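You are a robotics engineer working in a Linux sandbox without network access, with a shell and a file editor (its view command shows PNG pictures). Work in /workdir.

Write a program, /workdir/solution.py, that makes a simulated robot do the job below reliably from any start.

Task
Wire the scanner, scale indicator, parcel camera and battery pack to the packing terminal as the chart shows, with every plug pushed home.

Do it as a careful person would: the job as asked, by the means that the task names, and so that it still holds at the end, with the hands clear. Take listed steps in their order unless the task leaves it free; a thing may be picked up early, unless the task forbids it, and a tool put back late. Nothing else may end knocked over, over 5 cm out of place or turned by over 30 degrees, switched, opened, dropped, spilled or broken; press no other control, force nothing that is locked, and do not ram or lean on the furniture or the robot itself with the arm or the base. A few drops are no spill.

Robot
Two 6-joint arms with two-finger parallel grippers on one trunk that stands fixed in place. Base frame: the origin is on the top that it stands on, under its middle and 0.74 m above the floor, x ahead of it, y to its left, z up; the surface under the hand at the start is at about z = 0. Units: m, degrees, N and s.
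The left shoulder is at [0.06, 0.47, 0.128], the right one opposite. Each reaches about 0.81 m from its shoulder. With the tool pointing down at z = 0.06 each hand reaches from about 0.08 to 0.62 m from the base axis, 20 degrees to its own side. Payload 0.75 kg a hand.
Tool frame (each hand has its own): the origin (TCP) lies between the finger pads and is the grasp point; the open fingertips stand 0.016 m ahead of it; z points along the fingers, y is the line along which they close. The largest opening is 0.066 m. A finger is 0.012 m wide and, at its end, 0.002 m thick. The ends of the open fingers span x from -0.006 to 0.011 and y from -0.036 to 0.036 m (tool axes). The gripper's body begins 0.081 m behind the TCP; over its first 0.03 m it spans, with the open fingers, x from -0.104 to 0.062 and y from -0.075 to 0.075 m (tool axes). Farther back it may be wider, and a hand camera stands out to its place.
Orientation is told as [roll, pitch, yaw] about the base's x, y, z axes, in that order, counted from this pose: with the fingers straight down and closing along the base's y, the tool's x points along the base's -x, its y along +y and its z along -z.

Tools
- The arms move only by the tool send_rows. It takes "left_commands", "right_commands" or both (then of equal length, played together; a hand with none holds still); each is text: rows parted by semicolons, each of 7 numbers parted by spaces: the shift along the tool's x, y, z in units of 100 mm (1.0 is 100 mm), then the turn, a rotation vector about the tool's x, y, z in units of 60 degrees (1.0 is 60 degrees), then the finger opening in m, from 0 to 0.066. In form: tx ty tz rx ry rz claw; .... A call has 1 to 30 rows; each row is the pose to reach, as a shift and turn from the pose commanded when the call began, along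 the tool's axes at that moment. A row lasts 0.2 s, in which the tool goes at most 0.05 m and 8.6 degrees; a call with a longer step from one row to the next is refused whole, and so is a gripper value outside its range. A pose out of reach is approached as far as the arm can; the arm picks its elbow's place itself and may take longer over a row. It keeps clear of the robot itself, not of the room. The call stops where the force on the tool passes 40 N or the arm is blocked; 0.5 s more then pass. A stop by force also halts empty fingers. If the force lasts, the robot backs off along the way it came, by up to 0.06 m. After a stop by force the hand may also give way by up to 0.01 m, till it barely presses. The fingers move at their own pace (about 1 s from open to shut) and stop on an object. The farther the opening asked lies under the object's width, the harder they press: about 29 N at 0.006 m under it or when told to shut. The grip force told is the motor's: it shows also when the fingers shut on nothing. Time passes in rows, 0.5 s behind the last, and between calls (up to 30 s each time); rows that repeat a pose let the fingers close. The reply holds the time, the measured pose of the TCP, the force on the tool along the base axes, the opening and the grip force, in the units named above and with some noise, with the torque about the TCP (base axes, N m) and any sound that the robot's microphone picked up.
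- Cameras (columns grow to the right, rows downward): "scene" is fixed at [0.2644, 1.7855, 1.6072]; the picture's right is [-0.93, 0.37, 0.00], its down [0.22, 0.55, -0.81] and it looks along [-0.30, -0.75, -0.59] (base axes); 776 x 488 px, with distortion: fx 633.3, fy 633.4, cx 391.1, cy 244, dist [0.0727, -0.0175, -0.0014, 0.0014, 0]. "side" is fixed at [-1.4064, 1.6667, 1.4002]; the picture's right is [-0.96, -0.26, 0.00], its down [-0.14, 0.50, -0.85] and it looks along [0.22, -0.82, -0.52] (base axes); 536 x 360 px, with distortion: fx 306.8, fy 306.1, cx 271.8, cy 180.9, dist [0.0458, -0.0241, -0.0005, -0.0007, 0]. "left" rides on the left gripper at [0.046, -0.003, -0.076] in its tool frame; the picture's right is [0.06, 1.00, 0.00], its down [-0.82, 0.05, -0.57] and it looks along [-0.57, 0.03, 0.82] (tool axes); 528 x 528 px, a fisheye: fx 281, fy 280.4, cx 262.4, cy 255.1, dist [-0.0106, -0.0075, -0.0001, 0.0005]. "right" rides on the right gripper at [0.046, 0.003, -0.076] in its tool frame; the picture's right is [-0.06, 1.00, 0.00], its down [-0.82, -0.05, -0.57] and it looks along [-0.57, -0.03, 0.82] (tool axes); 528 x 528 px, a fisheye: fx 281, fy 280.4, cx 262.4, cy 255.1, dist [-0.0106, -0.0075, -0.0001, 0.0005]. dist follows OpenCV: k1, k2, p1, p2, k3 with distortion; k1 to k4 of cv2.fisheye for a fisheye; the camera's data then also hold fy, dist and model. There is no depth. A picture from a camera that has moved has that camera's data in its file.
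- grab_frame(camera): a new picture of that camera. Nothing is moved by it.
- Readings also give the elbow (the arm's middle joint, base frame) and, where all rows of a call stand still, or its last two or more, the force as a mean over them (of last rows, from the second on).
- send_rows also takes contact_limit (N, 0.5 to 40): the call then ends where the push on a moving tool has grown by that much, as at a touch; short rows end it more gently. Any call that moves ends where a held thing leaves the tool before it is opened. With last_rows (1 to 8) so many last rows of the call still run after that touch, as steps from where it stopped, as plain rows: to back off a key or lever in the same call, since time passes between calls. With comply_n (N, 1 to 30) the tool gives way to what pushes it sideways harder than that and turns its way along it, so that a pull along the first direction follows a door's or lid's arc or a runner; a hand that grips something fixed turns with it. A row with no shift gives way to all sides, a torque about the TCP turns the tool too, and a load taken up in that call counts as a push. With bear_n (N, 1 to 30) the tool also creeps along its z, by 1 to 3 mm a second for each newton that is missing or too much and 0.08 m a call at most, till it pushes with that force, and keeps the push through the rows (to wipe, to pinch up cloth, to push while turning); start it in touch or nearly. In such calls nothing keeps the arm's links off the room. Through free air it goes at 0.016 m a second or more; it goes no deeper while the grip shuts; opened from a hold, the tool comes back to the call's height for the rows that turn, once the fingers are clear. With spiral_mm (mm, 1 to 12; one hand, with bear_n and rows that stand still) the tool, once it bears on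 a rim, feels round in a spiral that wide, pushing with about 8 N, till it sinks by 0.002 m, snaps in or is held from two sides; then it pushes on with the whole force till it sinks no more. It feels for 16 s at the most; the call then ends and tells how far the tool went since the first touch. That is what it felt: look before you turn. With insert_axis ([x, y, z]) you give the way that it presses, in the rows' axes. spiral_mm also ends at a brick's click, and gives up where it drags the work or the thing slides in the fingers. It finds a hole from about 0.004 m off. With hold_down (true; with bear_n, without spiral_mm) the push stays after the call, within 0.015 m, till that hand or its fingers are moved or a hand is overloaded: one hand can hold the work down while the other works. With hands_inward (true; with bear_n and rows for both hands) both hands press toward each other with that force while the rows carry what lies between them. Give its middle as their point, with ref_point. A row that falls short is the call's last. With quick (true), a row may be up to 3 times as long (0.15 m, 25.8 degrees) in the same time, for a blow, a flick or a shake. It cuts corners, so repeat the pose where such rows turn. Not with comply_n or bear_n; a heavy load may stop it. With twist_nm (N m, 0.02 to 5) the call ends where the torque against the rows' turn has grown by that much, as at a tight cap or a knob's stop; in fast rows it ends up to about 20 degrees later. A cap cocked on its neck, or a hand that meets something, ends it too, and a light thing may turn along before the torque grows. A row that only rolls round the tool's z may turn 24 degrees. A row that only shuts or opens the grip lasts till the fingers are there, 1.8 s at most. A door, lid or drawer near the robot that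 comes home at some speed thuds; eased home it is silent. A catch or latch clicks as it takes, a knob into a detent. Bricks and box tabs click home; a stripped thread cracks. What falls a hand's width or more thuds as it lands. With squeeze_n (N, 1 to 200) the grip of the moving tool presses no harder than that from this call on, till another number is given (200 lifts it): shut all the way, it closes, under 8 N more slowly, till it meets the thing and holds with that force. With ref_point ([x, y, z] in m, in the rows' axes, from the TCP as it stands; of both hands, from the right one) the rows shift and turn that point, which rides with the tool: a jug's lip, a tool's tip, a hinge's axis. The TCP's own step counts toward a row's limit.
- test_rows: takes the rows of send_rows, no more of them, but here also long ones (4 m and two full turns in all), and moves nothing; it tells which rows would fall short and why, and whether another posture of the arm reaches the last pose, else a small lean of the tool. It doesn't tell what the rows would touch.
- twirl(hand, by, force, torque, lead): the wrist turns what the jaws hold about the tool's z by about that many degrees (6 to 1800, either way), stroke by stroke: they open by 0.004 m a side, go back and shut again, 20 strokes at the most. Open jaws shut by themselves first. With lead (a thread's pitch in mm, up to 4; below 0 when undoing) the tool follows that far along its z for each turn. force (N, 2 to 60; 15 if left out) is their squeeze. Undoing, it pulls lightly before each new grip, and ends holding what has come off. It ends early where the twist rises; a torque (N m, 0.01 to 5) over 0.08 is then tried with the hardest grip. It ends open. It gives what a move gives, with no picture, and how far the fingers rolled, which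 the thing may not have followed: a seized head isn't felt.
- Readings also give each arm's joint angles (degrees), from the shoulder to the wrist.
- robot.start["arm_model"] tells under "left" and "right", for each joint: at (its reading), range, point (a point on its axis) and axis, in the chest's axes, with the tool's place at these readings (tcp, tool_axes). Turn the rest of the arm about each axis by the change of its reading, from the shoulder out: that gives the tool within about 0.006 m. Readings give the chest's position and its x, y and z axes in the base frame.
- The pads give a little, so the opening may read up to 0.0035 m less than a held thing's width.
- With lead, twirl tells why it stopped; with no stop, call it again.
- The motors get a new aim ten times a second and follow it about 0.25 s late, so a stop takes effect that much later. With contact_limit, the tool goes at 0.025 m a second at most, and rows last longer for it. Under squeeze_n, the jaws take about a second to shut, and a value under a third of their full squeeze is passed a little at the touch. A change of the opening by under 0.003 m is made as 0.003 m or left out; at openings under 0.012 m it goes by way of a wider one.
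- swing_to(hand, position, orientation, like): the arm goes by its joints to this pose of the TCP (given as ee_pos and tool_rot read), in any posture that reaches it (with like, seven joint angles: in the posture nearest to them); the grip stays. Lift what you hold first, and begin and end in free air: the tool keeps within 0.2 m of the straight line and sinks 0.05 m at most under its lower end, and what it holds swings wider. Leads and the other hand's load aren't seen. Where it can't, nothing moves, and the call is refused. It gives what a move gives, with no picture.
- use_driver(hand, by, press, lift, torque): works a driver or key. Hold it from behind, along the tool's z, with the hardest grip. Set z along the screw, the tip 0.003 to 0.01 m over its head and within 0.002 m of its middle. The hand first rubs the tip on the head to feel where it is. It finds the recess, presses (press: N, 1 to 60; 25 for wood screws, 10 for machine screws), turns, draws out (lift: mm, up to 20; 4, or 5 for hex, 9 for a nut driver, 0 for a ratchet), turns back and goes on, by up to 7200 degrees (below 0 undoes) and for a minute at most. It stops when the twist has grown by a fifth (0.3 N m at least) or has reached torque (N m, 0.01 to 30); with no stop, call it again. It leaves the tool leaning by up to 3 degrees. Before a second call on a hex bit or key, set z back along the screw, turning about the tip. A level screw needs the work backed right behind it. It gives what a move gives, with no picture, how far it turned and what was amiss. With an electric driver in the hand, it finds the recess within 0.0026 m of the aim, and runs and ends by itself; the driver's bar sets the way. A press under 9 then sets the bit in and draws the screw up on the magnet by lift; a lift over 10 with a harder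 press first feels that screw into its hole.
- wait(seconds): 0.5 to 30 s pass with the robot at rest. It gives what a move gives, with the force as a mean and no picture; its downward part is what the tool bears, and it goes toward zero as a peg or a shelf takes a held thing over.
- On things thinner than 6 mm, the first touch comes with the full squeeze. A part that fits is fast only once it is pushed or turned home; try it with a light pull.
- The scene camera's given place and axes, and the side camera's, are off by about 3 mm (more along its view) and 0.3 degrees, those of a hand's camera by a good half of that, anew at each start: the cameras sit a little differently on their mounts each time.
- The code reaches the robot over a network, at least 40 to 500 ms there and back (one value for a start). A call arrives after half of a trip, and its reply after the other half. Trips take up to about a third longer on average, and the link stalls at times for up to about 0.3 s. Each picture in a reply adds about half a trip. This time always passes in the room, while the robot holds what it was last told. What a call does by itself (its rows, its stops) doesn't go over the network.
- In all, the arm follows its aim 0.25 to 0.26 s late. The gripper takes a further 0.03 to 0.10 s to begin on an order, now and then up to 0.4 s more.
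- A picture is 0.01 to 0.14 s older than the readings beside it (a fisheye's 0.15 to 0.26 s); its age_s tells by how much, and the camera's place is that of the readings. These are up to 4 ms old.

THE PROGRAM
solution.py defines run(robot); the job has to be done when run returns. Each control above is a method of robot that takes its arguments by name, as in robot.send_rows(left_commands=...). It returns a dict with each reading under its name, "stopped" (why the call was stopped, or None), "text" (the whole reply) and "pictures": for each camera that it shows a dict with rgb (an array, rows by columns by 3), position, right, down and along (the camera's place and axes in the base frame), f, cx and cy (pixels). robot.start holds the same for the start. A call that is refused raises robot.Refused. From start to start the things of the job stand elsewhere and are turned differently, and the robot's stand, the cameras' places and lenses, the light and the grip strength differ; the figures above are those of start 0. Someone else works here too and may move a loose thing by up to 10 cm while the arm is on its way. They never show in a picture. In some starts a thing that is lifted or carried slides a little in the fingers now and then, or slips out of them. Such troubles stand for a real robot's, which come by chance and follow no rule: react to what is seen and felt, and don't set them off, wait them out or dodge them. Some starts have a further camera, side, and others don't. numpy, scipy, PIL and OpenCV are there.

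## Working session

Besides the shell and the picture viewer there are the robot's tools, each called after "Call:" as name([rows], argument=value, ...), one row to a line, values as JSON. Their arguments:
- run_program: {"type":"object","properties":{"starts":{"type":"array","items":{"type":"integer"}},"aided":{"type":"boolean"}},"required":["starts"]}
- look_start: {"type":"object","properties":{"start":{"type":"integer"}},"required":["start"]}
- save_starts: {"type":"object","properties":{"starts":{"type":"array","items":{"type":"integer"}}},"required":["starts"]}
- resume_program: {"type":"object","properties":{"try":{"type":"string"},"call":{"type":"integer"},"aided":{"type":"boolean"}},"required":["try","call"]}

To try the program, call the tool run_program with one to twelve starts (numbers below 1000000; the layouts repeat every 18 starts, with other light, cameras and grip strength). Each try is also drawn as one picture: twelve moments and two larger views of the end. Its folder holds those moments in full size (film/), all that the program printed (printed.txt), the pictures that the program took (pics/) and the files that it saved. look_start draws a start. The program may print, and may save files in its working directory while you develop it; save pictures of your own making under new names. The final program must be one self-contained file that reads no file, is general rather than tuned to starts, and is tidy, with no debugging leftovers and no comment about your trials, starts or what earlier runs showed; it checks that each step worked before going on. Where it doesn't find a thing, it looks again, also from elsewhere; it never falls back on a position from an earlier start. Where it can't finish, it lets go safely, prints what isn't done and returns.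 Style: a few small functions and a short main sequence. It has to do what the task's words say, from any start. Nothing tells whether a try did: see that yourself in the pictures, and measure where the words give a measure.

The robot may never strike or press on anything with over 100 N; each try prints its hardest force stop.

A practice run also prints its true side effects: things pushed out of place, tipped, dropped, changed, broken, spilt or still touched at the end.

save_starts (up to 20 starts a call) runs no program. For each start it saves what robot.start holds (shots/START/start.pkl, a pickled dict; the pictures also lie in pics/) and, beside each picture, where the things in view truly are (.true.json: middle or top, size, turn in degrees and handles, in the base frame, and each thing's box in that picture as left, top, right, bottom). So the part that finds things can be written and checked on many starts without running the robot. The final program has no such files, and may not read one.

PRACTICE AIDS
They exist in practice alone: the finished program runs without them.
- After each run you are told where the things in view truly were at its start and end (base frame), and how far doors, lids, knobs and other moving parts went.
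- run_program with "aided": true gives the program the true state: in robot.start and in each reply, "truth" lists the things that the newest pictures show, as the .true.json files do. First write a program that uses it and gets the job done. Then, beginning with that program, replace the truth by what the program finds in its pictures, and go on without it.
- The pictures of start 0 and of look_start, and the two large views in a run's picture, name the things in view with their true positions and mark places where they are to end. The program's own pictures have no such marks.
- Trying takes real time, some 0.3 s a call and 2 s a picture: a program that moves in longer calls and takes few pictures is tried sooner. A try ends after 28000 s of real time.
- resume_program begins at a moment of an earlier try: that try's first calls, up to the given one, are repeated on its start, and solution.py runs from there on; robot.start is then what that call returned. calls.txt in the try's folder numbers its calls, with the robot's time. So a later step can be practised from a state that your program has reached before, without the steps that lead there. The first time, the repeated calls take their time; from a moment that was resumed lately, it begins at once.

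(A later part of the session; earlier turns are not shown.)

```bash
cd /workdir; cat dev/job.py
```

```text
from arm import *
from collections import Counter
from contextlib import suppress
from itertools import permutations
from rec import dbg, show  # DBG
# ---------------------------------------------------------------- grasps

IN_HAND = np.r_[3 * MM, 2 * MM, 3 * MM, 0.5 * DEG, 8 * DEG, 0.5 * DEG]
IN_SOCKET = np.r_[5 * MM, 1 * MM, 0.3 * MM, 1 * DEG, 1 * DEG, 1 * DEG]
FINGERTIP = np.array([3, 0, 16]) * MM  # the middle of the fingers' end edge in the tool's frame
FIXTURES = np.array([  # boxes that the hands keep off: x from, y from, y to, z to (mm)
    (0, -305, 305, 64), (3, 232, 298, 130), (15, 128, 202, 100), (8, -190, -140, 125)]) * MM


def flat(lead, pose):
    return lying(lead, pose[0, 3], pose[1, 3], heading(pose))


def seat(lead, socket, out=0.0):
    """The plug's pose in the socket, or that far out of it."""
    return frame([-lead.half[0] - out, socket, SOCKET_Z])


def above(pose, height):
    return frame([0, 0, height]) @ pose


def raised(pose, height, back=0.07):
    """The pose, moved to at least that height and that far from the devices."""
    return frame([min(-back - pose[0, 3], 0), 0, max(height - pose[2, 3], 0)]) @ pose


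def gap(lead):
    return 2 * lead.half[1] + 14 * MM


def grasp_on(pitch, along=0.0):
    """The tool's pose on a plug, with the middle of the fingers' end edge just under its axis."""
    return tool_pose([along, 0, -0.5 * MM], [0, -pitch, 0]) @ frame(-FINGERTIP)


@lru_cache(None)
def hand_points(opening):
    fingers = [(x, side * (opening / 2 / MM + thick), z) for side in (-1, 1) for z, xs, thicks in (
        (16, (-2, 8), (2,)), (0, (-9, 11), (1, 8)), (-20, (-17, 0, 15), (3, 16)), (-40, (-25, 0, 20), (5, 23)),
        (-55, (-31, 0, 29), (6, 25))) for x in xs for thick in thicks]
    rail = product((-38, 28), np.linspace(-78, 78, 9), (-72, -100))
    housings = [(x, y, z) for x, z in ((-97, -89), (-62, -108), (-122, -118), (50, -72), (60, -86)) for y in (-22, 0, 22)]
    return np.array(fingers + list(rail) + housings) * MM


def clearance(tool, opening, taken):
    """The least distance of the hand from the devices and from the plugs in their sockets."""
    boxes = [((x, left, -1), (1, right, z)) for x, left, right, z in FIXTURES]
    boxes += [((-42 * MM, y - 9 * MM, 24 * MM), (0, y + 9 * MM, 39 * MM)) for y in taken]
    low, high = np.array(boxes).transpose(1, 0, 2)[:, :, None]
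    points = apply(tool, hand_points(opening))
    return np.linalg.norm(np.maximum(np.maximum(low - points, points - high), 0), axis=2).min()


def below(plug, socket):
    """Whether a plug in the socket, with its cable, would keep the hand from this loose one."""
    return abs(plug[1, 3] - socket) < 36 * MM


def bay(lead):
    """The y of the strip between two sockets in which a plug of the lead is in nobody's way."""
    return lead.sockets[0] - np.sign(lead.sockets[0]) * 48 * MM


def crowding(colours, lead, plug, start, end):
    """How much of the room beside and over this stretch of a plug is taken up by cables or other plugs."""
    length, width, height = lead.half
    sides = product(np.linspace(start, end, 16), np.outer((-1, 1), np.array([4, 6, 8, 10]) * MM + width).ravel(), (0, 3 * MM))
    top = product(np.linspace(start, min(end, length - 5 * MM), 16), np.linspace(-0.6, 0.6, 5) * width, [height])
    return (colours.share(colours.solid(*LEADS), [apply(plug, list(sides))])[0]
            + colours.share(colours.solid(*set(LEADS) - {lead}), [apply(plug, list(top))])[0])


def clutter(colours, lead, spot):
    """The share of the table round this spot that isn't seen to be free for the lead's plug or cable."""
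    length, width = lead.half[0] + 16 * MM, lead.half[1] + 11 * MM
    footprint = list(product(np.linspace(-length, length, 14), np.linspace(-width, width, 10), [0]))
    return 1 - colours.share(np.maximum(colours.bare, colours.masks[lead.name]), [apply(spot, footprint)])[0]


# ---------------------------------------------------------------- handling a plug

class Hold:
    """A plug between an arm's fingers; pose is the plug's in the tool's frame."""

    def __init__(self, arm, lead, plug):
        self.arm, self.lead, self.origin = arm, lead, raised(flat(lead, plug), 0)
        self.pose = inverse(arm.pose()) @ plug

    def plug(self):
        return self.arm.pose() @ self.pose

    def depth(self):
        """How far the plug's tip is past the devices' front."""
        return self.plug()[0, 3] + self.lead.half[0] + self.lead.tip

    def overlap(self):
        """How far down the plug's sides the fingers reach."""
        return self.lead.half[2] - apply(inverse(self.pose), FINGERTIP)[2]

    def move(self, *goals, stride):
        self.arm.move(*[goal @ inverse(self.pose) for goal in goals], stride=stride)

    def measure(self):
        """Looks how the plug sits in the fingers."""
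        arm, view = self.arm, self.arm.look()
        tool = view.pose @ inverse(arm.camera())
        squared = frame(self.pose[:3, 3], DOWN @ turn([0, np.arcsin(self.pose[2, 0]), 0]))
        plug, share = fit_plug(Colours(view), self.lead, tool @ squared, IN_HAND, (10, 6, 4, 3, 2))
        dbg("  held", show(inverse(plug) @ tool @ frame([.003, 0, .016], DOWN)), round(share, 2), "plug", show(plug), arm.width, truth=(self.lead, plug))  # DBG
        if share < 0.55 or abs(arm.width - 2 * self.lead.half[1] + 1 * MM) > 2 * MM:
            raise Trouble(f"the {self.lead.name} plug isn't held well")
        self.pose = inverse(tool) @ plug
        arm.centre = self.pose[1, 3]

    def carry(self, goal):
        now = self.plug()
        self.move(above(now, 12 * MM), raised(now, 0.055, 0.06), raised(goal, 0.055, 0.06), goal, stride=15 * MM)

    def lay(self, goal):
        self.carry(above(goal, 10 * MM))
        self.measure()
        self.move(above(goal, 0.5 * MM), stride=5 * MM)

    def press(self, socket, depth, force):
        tip = apply(self.pose, [self.lead.half[0] + self.lead.tip, 0, 0])
        self.arm.press(seat(self.lead, socket, self.lead.tip - depth) @ inverse(self.pose), tip, force)

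    def enter(self, socket):
        """Lines the plug up before the socket and leads its tip into the mouth."""
        before = seat(self.lead, socket, self.lead.tip + 9 * MM)
        for _ in range(6):
            self.move(before, stride=4 * MM)
            self.measure()
            if np.linalg.norm((self.plug() - before)[:3, 3]) < 3.5 * MM:
                break
        else:
            raise Trouble(f"the {self.lead.name} lead is caught")
        self.move(seat(self.lead, socket, self.lead.tip + 2 * MM), stride=2 * MM)
        dbg("  before", show(self.plug()))  # DBG
        self.arm.snapped = False
        self.press(socket, 1 * MM, 0.001)

    def push(self, socket):
        """Pushes harder and harder till the plug has snapped in and goes no deeper, or shows itself stuck."""
        with suppress(Trouble):
            for force in (3, 6, 9, 12, 15, 18, 21, 24, 26, 28, 30, 32, 34, 37, 40):
                before = self.depth()
                self.press(socket, max(before, 0) + 0.5 * MM, force)
                depth = self.depth()
                dbg("  press", force, round(depth / MM, 1), self.arm.force, self.arm.snapped)  # DBG
                at_end = depth > self.lead.tip - 1.2 * MM and depth < before + 0.3 * MM
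                if self.arm.snapped and (at_end or depth > self.lead.tip + 0.3 * MM or np.linalg.norm(self.arm.force) > 34):
                    break
                if force >= 9 and depth < (0.5 + force / 8) * MM:
                    break
        self.arm.press(self.arm.pose(), (0, 0, 0), 0)
        self.measure()

    def plug_in(self, socket):
        """Tries till the plug is past the socket's mouth."""
        self.carry(seat(self.lead, socket, self.lead.tip + 15 * MM))
        self.measure()
        for _ in range(5):
            self.enter(socket)
            self.push(socket)
            if self.depth() > 3 * MM:
                return
        raise Trouble(f"the {self.lead.name} plug doesn't go into its socket")


# ---------------------------------------------------------------- both hands

class Hands:
    """The two arms, of which one at a time works over the table."""

    def __init__(self, robot):
        self.calibration = Calibration()
        self.arms = [Arm(robot, hand, self.calibration) for hand in ("left", "right")]
        self.active = self.hold = None

    def park(self, arm):
        side = np.sign(arm.chain.points[0, 1])
        if arm is self.active:
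            with suppress(Trouble):
                arm.move(raised(arm.pose(), 0.14))
        arm.opening = OPEN
        arm.swing(tool_pose([0.30, 0.38 * side, 0.25], [0, -10, -10 * side]))
        if arm is self.active:
            self.active = None

    def go(self, arm, goal, opening=OPEN):
        """Brings an empty hand to the goal from above, with the other one out of the way."""
        if self.active is not arm:
            if self.active:
                self.park(self.active)
            self.active = arm
            arm.swing(self.calibration.row() @ raised(goal, 0.15))
        now = arm.pose()
        height = max(0.08, min(now[2, 3], goal[2, 3]))
        arm.opening = opening
        arm.move(*([raised(now, height), raised(goal, height)] if apart(now, goal) > 30 * MM else []), goal)

    def locate_row(self):
        """Finds the devices with each hand's camera in turn."""
        for arm in self.arms:
            self.park(arm)
        for arm in self.arms:
            for x, y, pitch in ((0.29, 0.16, 30), (0.31, 0.06, 30), (0.33, 0.26, 25), (0.35, 0.16, 30), (0.25, 0.1, 35)):
                if arm.hand == "right":
                    x, y = apply(self.calibration.row(), [x - 0.45, y - 0.26, 0])[:2]
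                with suppress(Trouble):
                    arm.swing(tool_pose([x, y, 0.13], [0, -pitch, 0]))
                    arm.grip(OPEN)
                    if find_row(self.calibration, arm, arm.picture()):
                        break
                dbg("row not found", arm.hand, x, y)  # DBG
            else:
                raise Trouble(f"the {arm.hand} camera doesn't find the devices")
            self.park(arm)

    def look_at(self, x, y, height=0.11, pitches=(5, 15, 25)):
        """A picture of this part of the table, by the arm that gets there best."""
        def cost(choice):
            arm, pitch, yaw = choice
            return (arm.strain(tool_pose([x, y, height], [0, -pitch, yaw]))
                    + 0.2 * (arm is not self.active) + abs(pitch - pitches[0]) / 200 + abs(yaw) / 300)

        arm, pitch, yaw = min(product(self.arms, pitches, (0, -20, 20)), key=cost)
        if cost((arm, pitch, yaw)) > 1.3:
            raise Trouble("neither hand can look there")
        self.go(arm, tool_pose([x, y, height], [0, -pitch, yaw]))
        return Colours(arm.look())

    def way(self, lead, plug, goal, taken):
        """The best arm and pitch with which to take the plug to the goal, or None."""
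        found = []
        for arm, pitch in product(self.arms, (22, 15, 30, 38, 5)):
            tools = [pose @ grasp_on(pitch) for pose in (plug, goal)]
            room = min(clearance(tool, gap(lead), taken) for tool in tools)
            strain = max(arm.strain(tool) for tool in tools) if room > 2 * MM else np.inf
            if strain < 1:
                found.append((strain + abs(pitch - 22) / 40 + max(1 - room / (8 * MM), 0) + 0.1 * (arm is not self.active), arm, pitch))
        return min(found, key=lambda way: way[0])[1:] if found else None

    def take(self, lead, plug, grasp, spread):
        """Lowers the hand onto a plug right below it and grips it."""
        arm = self.active
        grasp = grasp @ frame([0, -arm.centre, 0])
        arm.move(above(plug, 12 * MM) @ grasp, stride=8 * MM)
        seen, share = fit_plug(Colours(arm.look()), lead, plug, spread, (12, 8, 5, 3, 2))
        dbg("  lying", show(seen), round(share, 2), truth=(lead, seen))  # DBG
        if share < 0.55:
            raise Trouble(f"the {lead.name} plug isn't seen well")
        arm.settle(frame([*seen[:2, 3], plug[2, 3]], turn([0, 0, heading(seen)])) @ grasp)
        self.hold = Hold(arm, lead, seen)
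        arm.grip(0)
        self.hold.measure()
        return self.hold

    def release(self, lead):
        arm, self.hold = self.active, None
        with suppress(Trouble):
            arm.grip(gap(lead))
        arm.move(frame([-15 * MM, 0, 35 * MM]) @ arm.pose(), stride=12 * MM)

    def drag(self, cable, place, pull, arm, pitch):
        """Pinches a cable on the table and draws it along."""
        grasp = above(grasp_on(pitch), -CABLE_RADIUS)
        self.go(arm, above(place, 40 * MM) @ grasp, gap(cable))
        for _ in range(2):
            place = onto_cable(Colours(arm.look()), cable, place)
            arm.settle(above(place, 40 * MM) @ grasp)
        arm.settle(above(place, 8 * MM) @ grasp)
        arm.move(place @ grasp, stride=4 * MM)
        arm.grip(0)
        dbg("  pinched", show(place, 1), show(arm.pose() @ frame(FINGERTIP, DOWN)), arm.width, arm.force)  # DBG
        arm.look()  # DBG
        if not 1 * MM < arm.width < 5 * MM:
            self.release(cable)
            raise Trouble(f"the fingers missed the {cable.name} cable")
        with suppress(Trouble):
            arm.move(above(place, 5 * MM) @ grasp, above(pull @ place, 5 * MM) @ grasp, stride=8 * MM)
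        self.release(cable)


# ---------------------------------------------------------------- the job

Move = namedtuple("Move", "lead plug socket")


class Job:
    """What is known of the plugs and sockets, and the steps that get the plugs home."""

    def __init__(self, hands):
        self.hands, self.aim, self.failures, self.detours = hands, 0.0, Counter(), Counter()
        self.loose, self.unclear, self.awkward = {lead: [] for lead in LEADS}, [], []
        self.taken, self.snapped, self.home = set(), set(), set()

    def wanted(self, lead):
        return sorted(socket for socket in lead.sockets if socket not in self.taken)

    def missing(self):
        return [lead for lead in LEADS if len(self.loose[lead]) < len(self.wanted(lead))]

    def way(self, lead, plug, goal):
        return self.hands.way(lead, plug, goal, self.taken)

    def forget(self, lead, plug):
        self.loose[lead] = [other for other in self.loose[lead] if apart(other, plug) > 12 * MM]

    def note(self, colours):
        """Brings the places of the loose plugs up to date."""
        for lead in filter(self.wanted, LEADS):
            body = np.outer([-10, -5, 0, 5, 10], [MM, 0, 0])
            self.loose[lead] = [plug for plug in self.loose[lead] if colours.share(colours.bare, [apply(plug, body)])[0] < 0.7]
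            for pose, share in lying_plugs(colours, lead)[::-1]:
                if np.linalg.norm((pose - colours.view.pose)[:3, 3]) > 0.3 or not on_open_table(pose[:3, 3]):
                    continue
                if share > 0.68:
                    self.forget(lead, pose)
                    self.loose[lead] = [flat(lead, pose), *self.loose[lead]][:len(self.wanted(lead))]
                elif share > 0.35:
                    self.unclear.append((share, lead, flat(lead, pose)))
        dbg("  note", {l.name[0]: [show(p, 1) for p in v] for l, v in self.loose.items() if v})  # DBG
        return colours

    def look_at(self, x, y):
        """Takes note of the plugs round this place, from a somewhat different side after each failure."""
        angle = 2.4 * sum(self.failures.values())
        return self.note(self.hands.look_at(x + 0.01 * (np.cos(angle) - 1), y + 0.025 * np.sin(angle)))

    def survey(self):
        """Looks over the table till all loose plugs are found; failing that, goes by what looks most like one."""
        leads, self.unclear = self.missing(), []
        centre = np.mean([lead.sockets for lead in leads])
        usual = np.linspace(-0.29, 0.27, 6) if len(leads) > 2 else centre + np.array([0, 0.08, -0.08, 0.16, -0.16])
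        across = sorted(np.arange(-0.4, 0.41, 0.08), key=lambda y: abs(y - centre))
        for places, least in ((product(usual, [-0.11]), 0.55), (product(across, (-0.07, -0.2)), 0.35)):
            for y, x in places:
                if self.missing():
                    with suppress(Trouble):
                        self.look_at(x, y)
            for share, lead, pose in sorted(self.unclear, key=lambda guess: -guess[0]):
                if share > least and lead in self.missing() and all(apart(pose, other) > 25 * MM for other in self.loose[lead]):
                    dbg(" unclear", lead.name, show(pose), share)  # DBG
                    self.loose[lead].append(pose)

    def pick(self, lead, plug, arm, pitch):
        """Takes a loose plug from the table; till that has worked, its place counts as awkward."""
        tries = self.failures[self.aim]
        self.awkward.append(plug)
        self.hands.go(arm, above(plug, 35 * MM) @ grasp_on(pitch), gap(lead))
        self.forget(lead, plug)
        colours = self.note(Colours(arm.look()))
        seen = [other for other in self.loose[lead] if apart(other, plug) < 15 * MM]
        if not seen or abs(wrapped(heading(seen[0]) - heading(plug))) > 20 * DEG:
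            raise Trouble(f"the {lead.name} plug isn't where it was")
        plug = seen[0]
        crowded = {x: crowding(colours, lead, plug, x - 7 * MM, x + 7 * MM) for x in np.array([0, -4, 4, -8, 7]) * MM}
        along = sorted(crowded, key=lambda x: crowded[x] + 6 * abs(x))[tries // 2 % 3]
        dbg("  crowd", along, [round(float(c), 2) for c in crowded.values()])  # DBG
        if crowded[along] > 0.08 + 0.04 * tries:
            raise Trouble(f"a cable lies too near the {lead.name} plug")
        self.forget(lead, plug)
        hold = self.hands.take(lead, plug, grasp_on(pitch, along), ON_TABLE)
        if hold.overlap() < 2.5 * MM:
            raise Trouble(f"the fingers don't get down on the {lead.name} plug")
        self.awkward.clear()
        drawn_back = hold.plug() @ frame([-40 * MM, 0, 2 * MM])
        if crowding(colours, lead, plug, along, lead.half[0] + lead.tip) > 0.04 and arm.strain(drawn_back @ inverse(hold.pose)) < 1.2:
            dbg(" draws back")  # DBG
            hold.move(drawn_back, stride=8 * MM)  # from under a cable that may lie across it
        return hold

    def drawback(self, move, spot):
        """How bad it is to leave the move's plug at this spot, for the sockets that come first and for other plugs."""
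        earlier = [socket for socket in SOCKETS if socket in self.taken or abs(socket) >= abs(move.socket)]
        others = [plug for plugs in self.loose.values() for plug in plugs if apart(plug, move.plug) > 12 * MM]
        return (sum(below(spot, socket) for socket in earlier if socket != move.socket)
                + any(apart(spot, plug) < 40 * MM for plug in others))

    def put_aside(self, move, y):
        """Lays the plug on a bare spot at about this y."""
        lead, plug, _ = move
        colours = self.look_at(-0.11, y)

        def cost(spot):
            return 0.5 * self.drawback(move, spot) + 2 * clutter(colours, lead, spot) + abs(spot[:2, 3] - (-0.085, y)) @ (3, 12)

        for spot in sorted((lying(lead, x, y + dy, 0) for x in np.arange(-0.16, -0.06, 0.015) for dy in (0, -0.01, 0.01)), key=cost):
            way = self.way(lead, plug, spot)
            if way:
                dbg(" aside", show(spot, 1), round(cost(spot), 2))  # DBG
                self.pick(lead, plug, *way).lay(spot)
                self.hands.release(lead)
                self.loose[lead].insert(0, spot)
                return self.look_at(-0.11, y)
        self.tug(move)

    def hand_over(self, move):
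        """Lays the plug where one arm can take it on to its socket."""
        lead, plug, socket = move
        spots = [lying(lead, -0.085, y, 0) for y in np.arange(-0.335, 0.34, 0.02)]
        for spot in sorted(spots, key=lambda spot: self.drawback(move, spot) + apart(spot, seat(lead, socket))):
            if self.way(lead, plug, spot) and self.way(lead, spot, seat(lead, socket)):
                return self.put_aside(move, spot[1, 3])
        self.tug(move)

    def tug(self, move):
        """Draws a plug that the fingers can't get at out into the open by its cable."""
        lead, plug, _ = move
        cable, options = lead._replace(half=(0, CABLE_RADIUS, CABLE_RADIUS)), []
        self.awkward.clear()
        colours = self.look_at(np.clip(plug[0, 3], -0.2, -0.07), plug[1, 3])
        for index, place in enumerate(cable_behind(colours, lead, plug)):
            length, place = index * 10 * MM, place @ frame(rotation=turn([0, 0, np.pi * (place[0, 0] < 0)]))
            for angle, far in product(np.radians([0, -30, 30, -55, 55]), (0.05, 0.075)):
                pull = frame(turn([0, 0, angle]) @ unit((place - plug)[:3, 3] * [1, 1, 0]) * far)
                spans = [apart(pull @ place, seat(lead, socket)) for socket in self.taken & set(lead.sockets)]
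                if max(spans, default=0) + length < 0.9 * CABLE_LENGTH:
                    cost = (6 * clutter(colours, cable, place) + 4 * length + 0.2 * abs(angle)
                            + 2 * clutter(colours, lead, pull @ plug) + 0.3 * self.drawback(move, pull @ plug))
                    options.append((cost, place, pull))
        for _, place, pull in sorted(options, key=lambda option: option[0]):
            way = self.way(cable, place, pull @ place)
            if way:
                dbg(" tug", lead.name, show(plug, 1), show(place, 1), show(pull @ place, 1), round(_, 2), way[0].hand, way[1])  # DBG
                self.forget(lead, plug)
                self.hands.drag(cable, place, pull, *way)
                return self.look_at(np.clip((pull @ plug)[0, 3], -0.2, -0.1), (pull @ plug)[1, 3])
        raise Trouble(f"the {lead.name} cable can't be got at")

    def moves(self):
        """Each loose plug with the socket that it is to go to."""
        found = []
        for lead, plugs in self.loose.items():
            pairings = [list(zip(plugs, sockets)) for sockets in permutations(self.wanted(lead))]
            pairs = min(pairings, key=lambda pairs: sum((plug[1, 3] - socket) ** 2 for plug, socket in pairs))
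            found += [Move(lead, plug, socket) for plug, socket in pairs]
        return found

    def hindering(self, move):
        return [other for other in self.moves() if other.socket != move.socket and below(other.plug, move.socket)]

    def next_move(self):
        """The sockets are filled from the outside inward, so that no cable is laid over a loose plug."""
        def rank(move):
            return self.failures[move.socket] // 5, -abs(move.socket), len(self.hindering(move)), abs(move.socket - self.aim)

        if not self.moves():
            raise Trouble("a plug isn't to be found")
        return min(self.moves(), key=rank)

    def riding_on(self, move):
        """The move of a loose plug whose cable lies on this one's, so that it would be carried along; or None."""
        near = [other for other in self.moves() if other.lead != move.lead and apart(other.plug, move.plug) < 0.14
                and abs(other.plug[1, 3] - bay(other.lead)) > 20 * MM]
        if not near:
            return None
        colours, rides = self.look_at(np.clip(move.plug[0, 3] - 0.02, -0.2, -0.08), move.plug[1, 3]), [(0.12, move)]
        for under, tops in [(move, near)] + [(other, [move]) for other in near]:
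            rides += [(apart(top.plug, place), top) for lead, place in crossings(colours, under.lead, under.plug)
                      for top in tops if top.lead == lead]
        rider = min(rides, key=lambda ride: ride[0])[1]
        if len(rides) > 1: dbg(" rides", move.lead.name, [(round(float(d), 3), m.lead.name) for d, m in rides[1:]])  # DBG
        return None if rider is move else rider

    def choose(self):
        """The move to make now, and whether its plug only has to make room."""
        self.look_at(-0.11, self.next_move().socket)
        if self.missing():
            self.survey()
        move = self.next_move()
        self.aim, aside = move.socket, False
        if self.detours[self.aim] < 4:
            if self.hindering(move):
                move, aside = self.hindering(move)[0], True
            rider = self.riding_on(move)
            if rider:
                move, aside = rider, abs(rider.socket) < 50 * MM or bool(self.hindering(rider))
            self.detours[self.aim] += aside
        return move, aside

    def leave_in(self, lead, socket):
        self.taken.add(socket)
        if self.hands.active.snapped:
            self.snapped.add(socket)
        self.loose[lead] = self.loose[lead][:len(self.wanted(lead))]
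        self.hands.release(lead)

    def wire(self):
        """Plugs in the next plug, or does what has to come before that."""
        self.home.clear()
        move, aside = self.choose()
        lead, plug, socket = move
        way = self.way(lead, plug, seat(lead, socket))
        dbg(lead.name, show(plug), socket, aside, way and (way[0].hand, way[1]))  # DBG
        if any(apart(plug, other) < 20 * MM for other in self.awkward) or not self.way(lead, plug, plug):
            self.tug(move)
        elif aside:
            self.put_aside(move, bay(lead))
        elif not way:
            self.hand_over(move)
        else:
            self.pick(lead, plug, *way).plug_in(socket)
            self.leave_in(lead, socket)

    def check(self, socket):
        """Looks whether the plug sits home; pushes it again if it stands out, and gives the socket up if it is empty."""
        lead, self.aim = SOCKETS[socket], socket
        for x, y, height in ((-0.07, 0, 0.08), (-0.09, 0.015, 0.10), (-0.05, -0.015, 0.07)):
            colours = self.hands.look_at(x, socket + y, height, (15, 25))
            plug, share = max((fit_plug(colours, lead, seat(lead, socket, out), IN_SOCKET) for out in (0, 7 * MM)), key=lambda fit: fit[1])
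            dbg("  check", lead.name, show(plug), round(share, 2), truth=(lead, plug))  # DBG
            if share > 0.6:
                out = -plug[0, 3] - lead.half[0]
                return self.home.add(socket) if out < 2 * MM and socket in self.snapped else self.push_again(lead, socket, out)
        self.taken.discard(socket)
        self.snapped.discard(socket)

    def push_again(self, lead, socket, out):
        plug = seat(lead, socket, out)
        way = self.hands.way(lead, plug, seat(lead, socket), self.taken - {socket})
        dbg(" push again", lead.name, socket, out)  # DBG
        if not way:
            raise Trouble(f"the {lead.name} plug is out of reach")
        arm, pitch = way
        self.hands.go(arm, above(plug, 35 * MM) @ grasp_on(pitch), gap(lead))
        arm.snapped = socket in self.snapped
        hold = self.hands.take(lead, plug, grasp_on(pitch, -3 * MM), IN_SOCKET)
        hold.push(socket)
        arm.snapped |= hold.depth() > lead.tip - 1 * MM
        self.leave_in(lead, socket)

    def advance(self):
        """Does the next thing that is to be done."""
        if self.missing():
            self.survey()
        if any(self.loose.values()) or self.taken == self.home:
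            self.wire()
        else:
            self.check(min(self.taken - self.home, key=lambda socket: (self.failures[socket] // 5, socket)))

    def recover(self):
        """Puts down whatever the hand still holds, unless a socket has it, and takes the hand away."""
        hold = self.hands.hold
        if hold:
            lead, plug, lifted = hold.lead, hold.plug(), hold.plug()[2, 3] > 18 * MM
            self.loose[lead] = []
            socket = min(lead.sockets, key=lambda socket: abs(socket - plug[1, 3]))
            if lifted and hold.depth() > 3 * MM and abs(socket - plug[1, 3]) < 4 * MM:
                self.taken.add(socket)
            elif lifted and hold.arm.width > 8 * MM:
                with suppress(Trouble):
                    hold.move(raised(plug, 0, 0.045), stride=8 * MM)
                    hold.carry(above(hold.origin, 3 * MM))
            with suppress(Trouble):
                self.hands.release(lead)
        if self.hands.active:
            with suppress(Trouble):
                self.hands.park(self.hands.active)

    def work(self):
        """Goes on till all plugs are seen to be home, or till too much has failed."""
        for _ in range(80):
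            if len(self.home) == len(SOCKETS) or sum(self.failures.values()) > 30:
                break
            if sum(self.failures.values()) > 10 or len(self.hands.arms[0].robot.log) > 800: break  # DBG
            try:
                self.advance()
            except Trouble as trouble:
                print("Trying anew:", trouble)
                dbg("TROUBLE", trouble)  # DBG
                self.failures[self.aim] += 1
                self.recover()
        self.recover()
        dbg("END", len(self.home), dict(self.failures))  # DBG
```

```bash
cd /workdir; cat dev/arm.py; cat dev/rec.py; cat dev/build.py; tail -20 solution.py
```

```text
from plugs import *
# ---------------------------------------------------------------- moving an arm

OPEN = 66 * MM
MOST_LAG = 7.0 * DEG  # the waist counts as blocked a little beyond this; a harder push has to slant
STIFFNESS = np.array([85, 260, 250, 75, 85, 50.0])  # N m for each radian that a joint is off its command


class Trouble(Exception):
    """A step did not work and has to be tried anew."""


def path_between(start, goal, stride):
    twist = between(start, goal)
    count = int(np.ceil(max(np.linalg.norm(twist[:3]) / stride, np.linalg.norm(twist[3:]) / (5 * DEG), 1)))
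    return [start @ step(twist * i / count) for i in range(1, count + 1)]


class Arm:
    """One soft arm, steered by its tool's true pose in the row's frame."""

    def __init__(self, robot, hand, calibration):
        start = robot.start
        self.robot, self.hand, self.calibration = robot, hand, calibration
        self.chain = Chain(start["arm_model"][hand], start["chest position"])
        self.seen = tool_pose(start[hand + "_ee_pos"], start[hand + "_tool_rot"])
        self.mount = inverse(self.seen) @ View(start["pictures"][hand]).pose
        self.slack, self.bias, self.opening, self.centre, self.snapped = np.zeros(6), np.zeros(6), OPEN, 0.0, False
        self.read(start)
        self.command = self.joints

    def read(self, reply):
        before, self.seen = self.seen, tool_pose(reply[self.hand + "_ee_pos"], reply[self.hand + "_tool_rot"])
        self.joints = self.chain.match(self.seen, np.array(reply[self.hand + "_joint angles"])[self.chain.used] * DEG)
        self.width, self.force = reply[self.hand + "_width"], np.array(reply[self.hand + "_ft_force"])
        self.snapped |= "snap" in str(reply.get("heard"))
        moved = between(before, self.seen)
        self.calibration.loosen(self, np.linalg.norm(moved[:3]) + 0.1 * np.linalg.norm(moved[3:]))

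    def pose(self):
        return self.calibration.tool(self, self.joints)

    def camera(self):
        return self.calibration.mount(self)

    def picture(self):
        return View(self.robot.grab_frame(camera=self.hand)["pictures"][self.hand])

    def look(self):
        view = self.picture()
        self.calibration.update(self, view)
        return view

    def posture(self, pose):
        """Rough joints for a pose of the base frame, with the elbow up and the wrist unturned."""
        out, sense = pose[:3, 3] - self.chain.points[0], self.chain.axes[0, 2]
        bearing = np.arctan2(out[1], out[0])
        return np.array([sense * bearing, 0.2, 1.7, 0, 1.0, sense * wrapped(bearing - heading(pose))])

    def joints_for(self, goal, joints=None):
        """The readings at which the tool truly is at the goal."""
        if joints is None:
            joints = self.posture(self.calibration.row() @ goal)
        for _ in range(3):
            aim = self.chain.forward(joints) @ inverse(self.calibration.tool(self, joints)) @ goal
            joints, reached = self.chain.solve(aim, joints)
        low, high = self.chain.limits
        if not reached or np.any((joints < low + 2 * DEG) | (joints > high - 2 * DEG)):
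            raise Trouble(f"the {self.hand} hand can't get there")
        return joints

    def strain(self, goal):
        """How awkward the goal is: 0 well within reach, 1 at a limit, near the shoulder or with a straight wrist."""
        try:
            joints = self.joints_for(goal)
        except Trouble:
            return np.inf
        low, high = self.chain.limits
        wrist = apply(self.chain.links(joints)[4], self.chain.points[4]) - self.chain.points[0]
        room = [np.minimum(joints - low, high - joints).min() / (12 * DEG) - 0.3, joints[2] / (40 * DEG) - 0.35,
                joints[4] / (16 * DEG) - 0.3, (np.hypot(*wrist[:2]) - 0.11) / 0.04]
        return max(1 - min(room), 0)

    def give(self, joints):
        """How far each joint sags under its command, and how far its friction lets it lag."""
        levers = self.chain.jacobian(joints)[2] * [0, 1, 1, 0, 0, 0]
        wrist = self.chain.jacobian(joints, (0, 0, -0.12))[2] * [0, 0, 0, 1, 1, 0]
        sag = levers * [0, 2.2, 1.7, 0, 0, 0] + 8 * wrist
        return sag * DEG + self.bias, (np.array([0.2, 0.25, 0.38, 0.1, 0.08, 0.15]) + abs(levers) * [0, 0.75, 0, 0, 0, 0]) * DEG

    def call(self, control, command, **arguments):
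        """Runs a control that is to leave the joints with this command."""
        try:
            reply = control(**arguments)
        except self.robot.Refused as refusal:
            raise Trouble(f"the {self.hand} arm refused: {refusal}")
        self.read(reply)
        self.command = command
        if reply["stopped"] or "out of reach" in reply["text"]:
            self.command = self.joints
            raise Trouble(f"the {self.hand} arm stopped: {reply['stopped'] or 'out of reach'}")

    def send(self, commands):
        """Plays these joint commands as rows, and lets the arm come to rest."""
        now = self.chain.forward(self.command)
        twists = [between(now, self.chain.forward(command)) for command in commands + commands[-1:]]
        rows = [np.r_[twist[:3] / 0.1, twist[3:] / (60 * DEG), self.opening] for twist in twists]
        text = ";".join(" ".join(f"{value:.7f}" for value in row) for row in rows)
        self.call(self.robot.send_rows, commands[-1], **{self.hand + "_commands": text})

    def follow(self, stations):
        """Leads the joints through these readings, allowing for sag and friction."""
        joints, commands = self.joints, []
        for station in stations:
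            sag, friction = self.give(station)
            self.slack = np.clip(self.slack + 8 * (station - joints), -friction, friction)
            commands.append(station + sag + self.slack)
            joints = station
        self.send(commands)
        self.bias += np.clip(0.4 * (joints - self.joints), -0.2 * DEG, 0.2 * DEG)

    def move(self, *goals, stride=25 * MM):
        stations, pose = [self.joints], self.pose()
        for goal in goals:
            for pose in path_between(pose, goal, stride):
                stations.append(self.joints_for(pose, stations[-1]))
        for first in range(1, len(stations), 28):
            self.follow(stations[first:first + 28])

    def settle(self, goal):
        """Moves to a goal nearby, and again while the tool falls short of it."""
        for _ in range(3):
            self.move(goal, stride=6 * MM)
            if np.linalg.norm((self.pose() - goal)[:3, 3]) < 1.3 * MM:
                break

    def swing(self, pose):
        """Goes by the joints to a pose of the base frame."""
        joints = self.chain.solve(pose, self.posture(pose))[0]
        angles = Rotation.from_matrix(pose[:3, :3] @ DOWN).as_euler("xyz", degrees=True)
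        self.call(self.robot.swing_to, joints, hand=self.hand, position=pose[:3, 3].tolist(),
                  orientation=angles.tolist(), like=np.insert(joints / DEG, 2, 0).tolist())
        sag, friction = self.give(self.joints)
        self.slack = np.clip(self.command - self.joints - sag, -friction, friction)

    def grip(self, opening):
        self.opening = opening
        self.send([self.command])

    def press(self, goal, point, force):
        """Commands the goal, and on top of it what makes the point of the tool push into the row with the force."""
        station, row = self.joints_for(goal, self.joints), self.calibration.row()
        jacobian, (sag, friction) = self.chain.jacobian(station, point), self.give(station)
        way = self.joints_for(frame([2 * MM, 0, 0]) @ goal, station) - self.joints
        self.slack = np.clip(8 * way, -friction, friction) * (force > 0)
        ahead, aside = row[:3, :2].T @ jacobian[:3] / STIFFNESS
        lag = station + sag + self.slack + ahead * force - self.joints
        lag += aside * (np.clip(lag[0], -MOST_LAG, MOST_LAG) - lag[0]) / aside[0]
        self.send([self.command + (self.joints + lag - self.command) * share for share in (1 / 3, 2 / 3, 1)])
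import pickle,time,numpy as np
from scipy.spatial.transform import Rotation
np.set_printoptions(precision=1,suppress=True,linewidth=220)
CUR=[None]
class Logged:
    """Records every call for offline replay."""
    def __init__(s,robot):
        s._r=robot; s.start=robot.start; s.Refused=robot.Refused; s.log=[('start',{},robot.start)]; s.tag=''; s.truth=None; s.job=None; CUR[0]=s; s.out=open('dbg.txt','w')
    def __getattr__(s,name):
        def call(**k):
            r=getattr(s._r,name)(**k); s.log.append((name,dict(k,tag=s.tag),r))
            if r.get('truth'): s.truth=r['truth']
            if r.get('heard') and r['heard']!='snap' or r.get('stopped'): dbg('   !!',name,r.get('heard'),r.get('stopped'))
            return r
        return call
    def save(s): pickle.dump(s.log,open('log.pkl','wb'))
def brief(r):
    return ' | '.join(l for l in r['text'].split('\n') if not l.startswith(('left_','right_','chest','clock','left joints','right joints')))
def show(p,short=0):
    e=Rotation.from_matrix(p[:3,:3]).as_euler('xyz',degrees=True)
    if short: return f"{p[0,3]*1e3:.0f},{p[1,3]*1e3:.0f}@{e[2]:.0f}"
    return '('+' '.join(f'{v:.1f}' for v in p[:3,3]*1e3)+' | '+' '.join(f'{v:.0f}' for v in e)+')'
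def dbg(*a,truth=None):
    s=CUR[0]
    if s is None: return
    extra=''
    if truth and s.truth and s.job:
        lead,pose=truth; w=s.job.calibration.row()@pose; c=w[:3,3]+w[:3,0]*(lead.tip-.010)/2
        d=[np.array(t['centre'])-c for t in s.truth if t['name']==lead.name+' plug']
        if d: extra='err '+str(min(d,key=np.linalg.norm)*1e3)
    print(len(s.log)-1,*[str(x).replace("'","") for x in a],extra,file=s.out,flush=True)
"""build.py dev|final : joins the parts into solution.py"""
import sys,re
mode=sys.argv[1]; body=''
for f in ('core','plugs','arm','job'):
    s=open(f'/workdir/dev/{f}.py').read()
    if f!='core': s=s[s.index('# ------'):]
    body+=s.rstrip('\n')+'\n\n\n'
body=body.replace('from functools import lru_cache\n','from collections import Counter, namedtuple\nfrom contextlib import suppress\nfrom functools import lru_cache\nfrom itertools import permutations, product\n')
if mode=='dev':
    rec=open('/workdir/dev/rec.py').read()
    body=rec+body+'''def run(robot):
    R=Logged(robot)
    try:
        R.job=H=Hands(R); H.locate_row(); Job(H).work()
    except BaseException:
        import traceback; dbg('CRASH',traceback.format_exc())
    finally: R.save()
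'''
else:
    body=''.join(l for l in body.splitlines(True) if not l.rstrip().endswith('# DBG'))
    body=open('/workdir/dev/head.txt').read()+body+open('/workdir/dev/tail.txt').read()
open('/workdir/solution.py','w').write(body)
                break
            if sum(self.failures.values()) > 10 or len(self.hands.arms[0].robot.log) > 800: break  # DBG
            try:
                self.advance()
            except Trouble as trouble:
                print("Trying anew:", trouble)
                dbg("TROUBLE", trouble)  # DBG
                self.failures[self.aim] += 1
                self.recover()
        self.recover()
        dbg("END", len(self.home), dict(self.failures))  # DBG


def run(robot):
    R=Logged(robot)
    try:
        R.job=H=Hands(R); H.locate_row(); Job(H).work()
    except BaseException:
        import traceback; dbg('CRASH',traceback.format_exc())
    finally: R.save()
```

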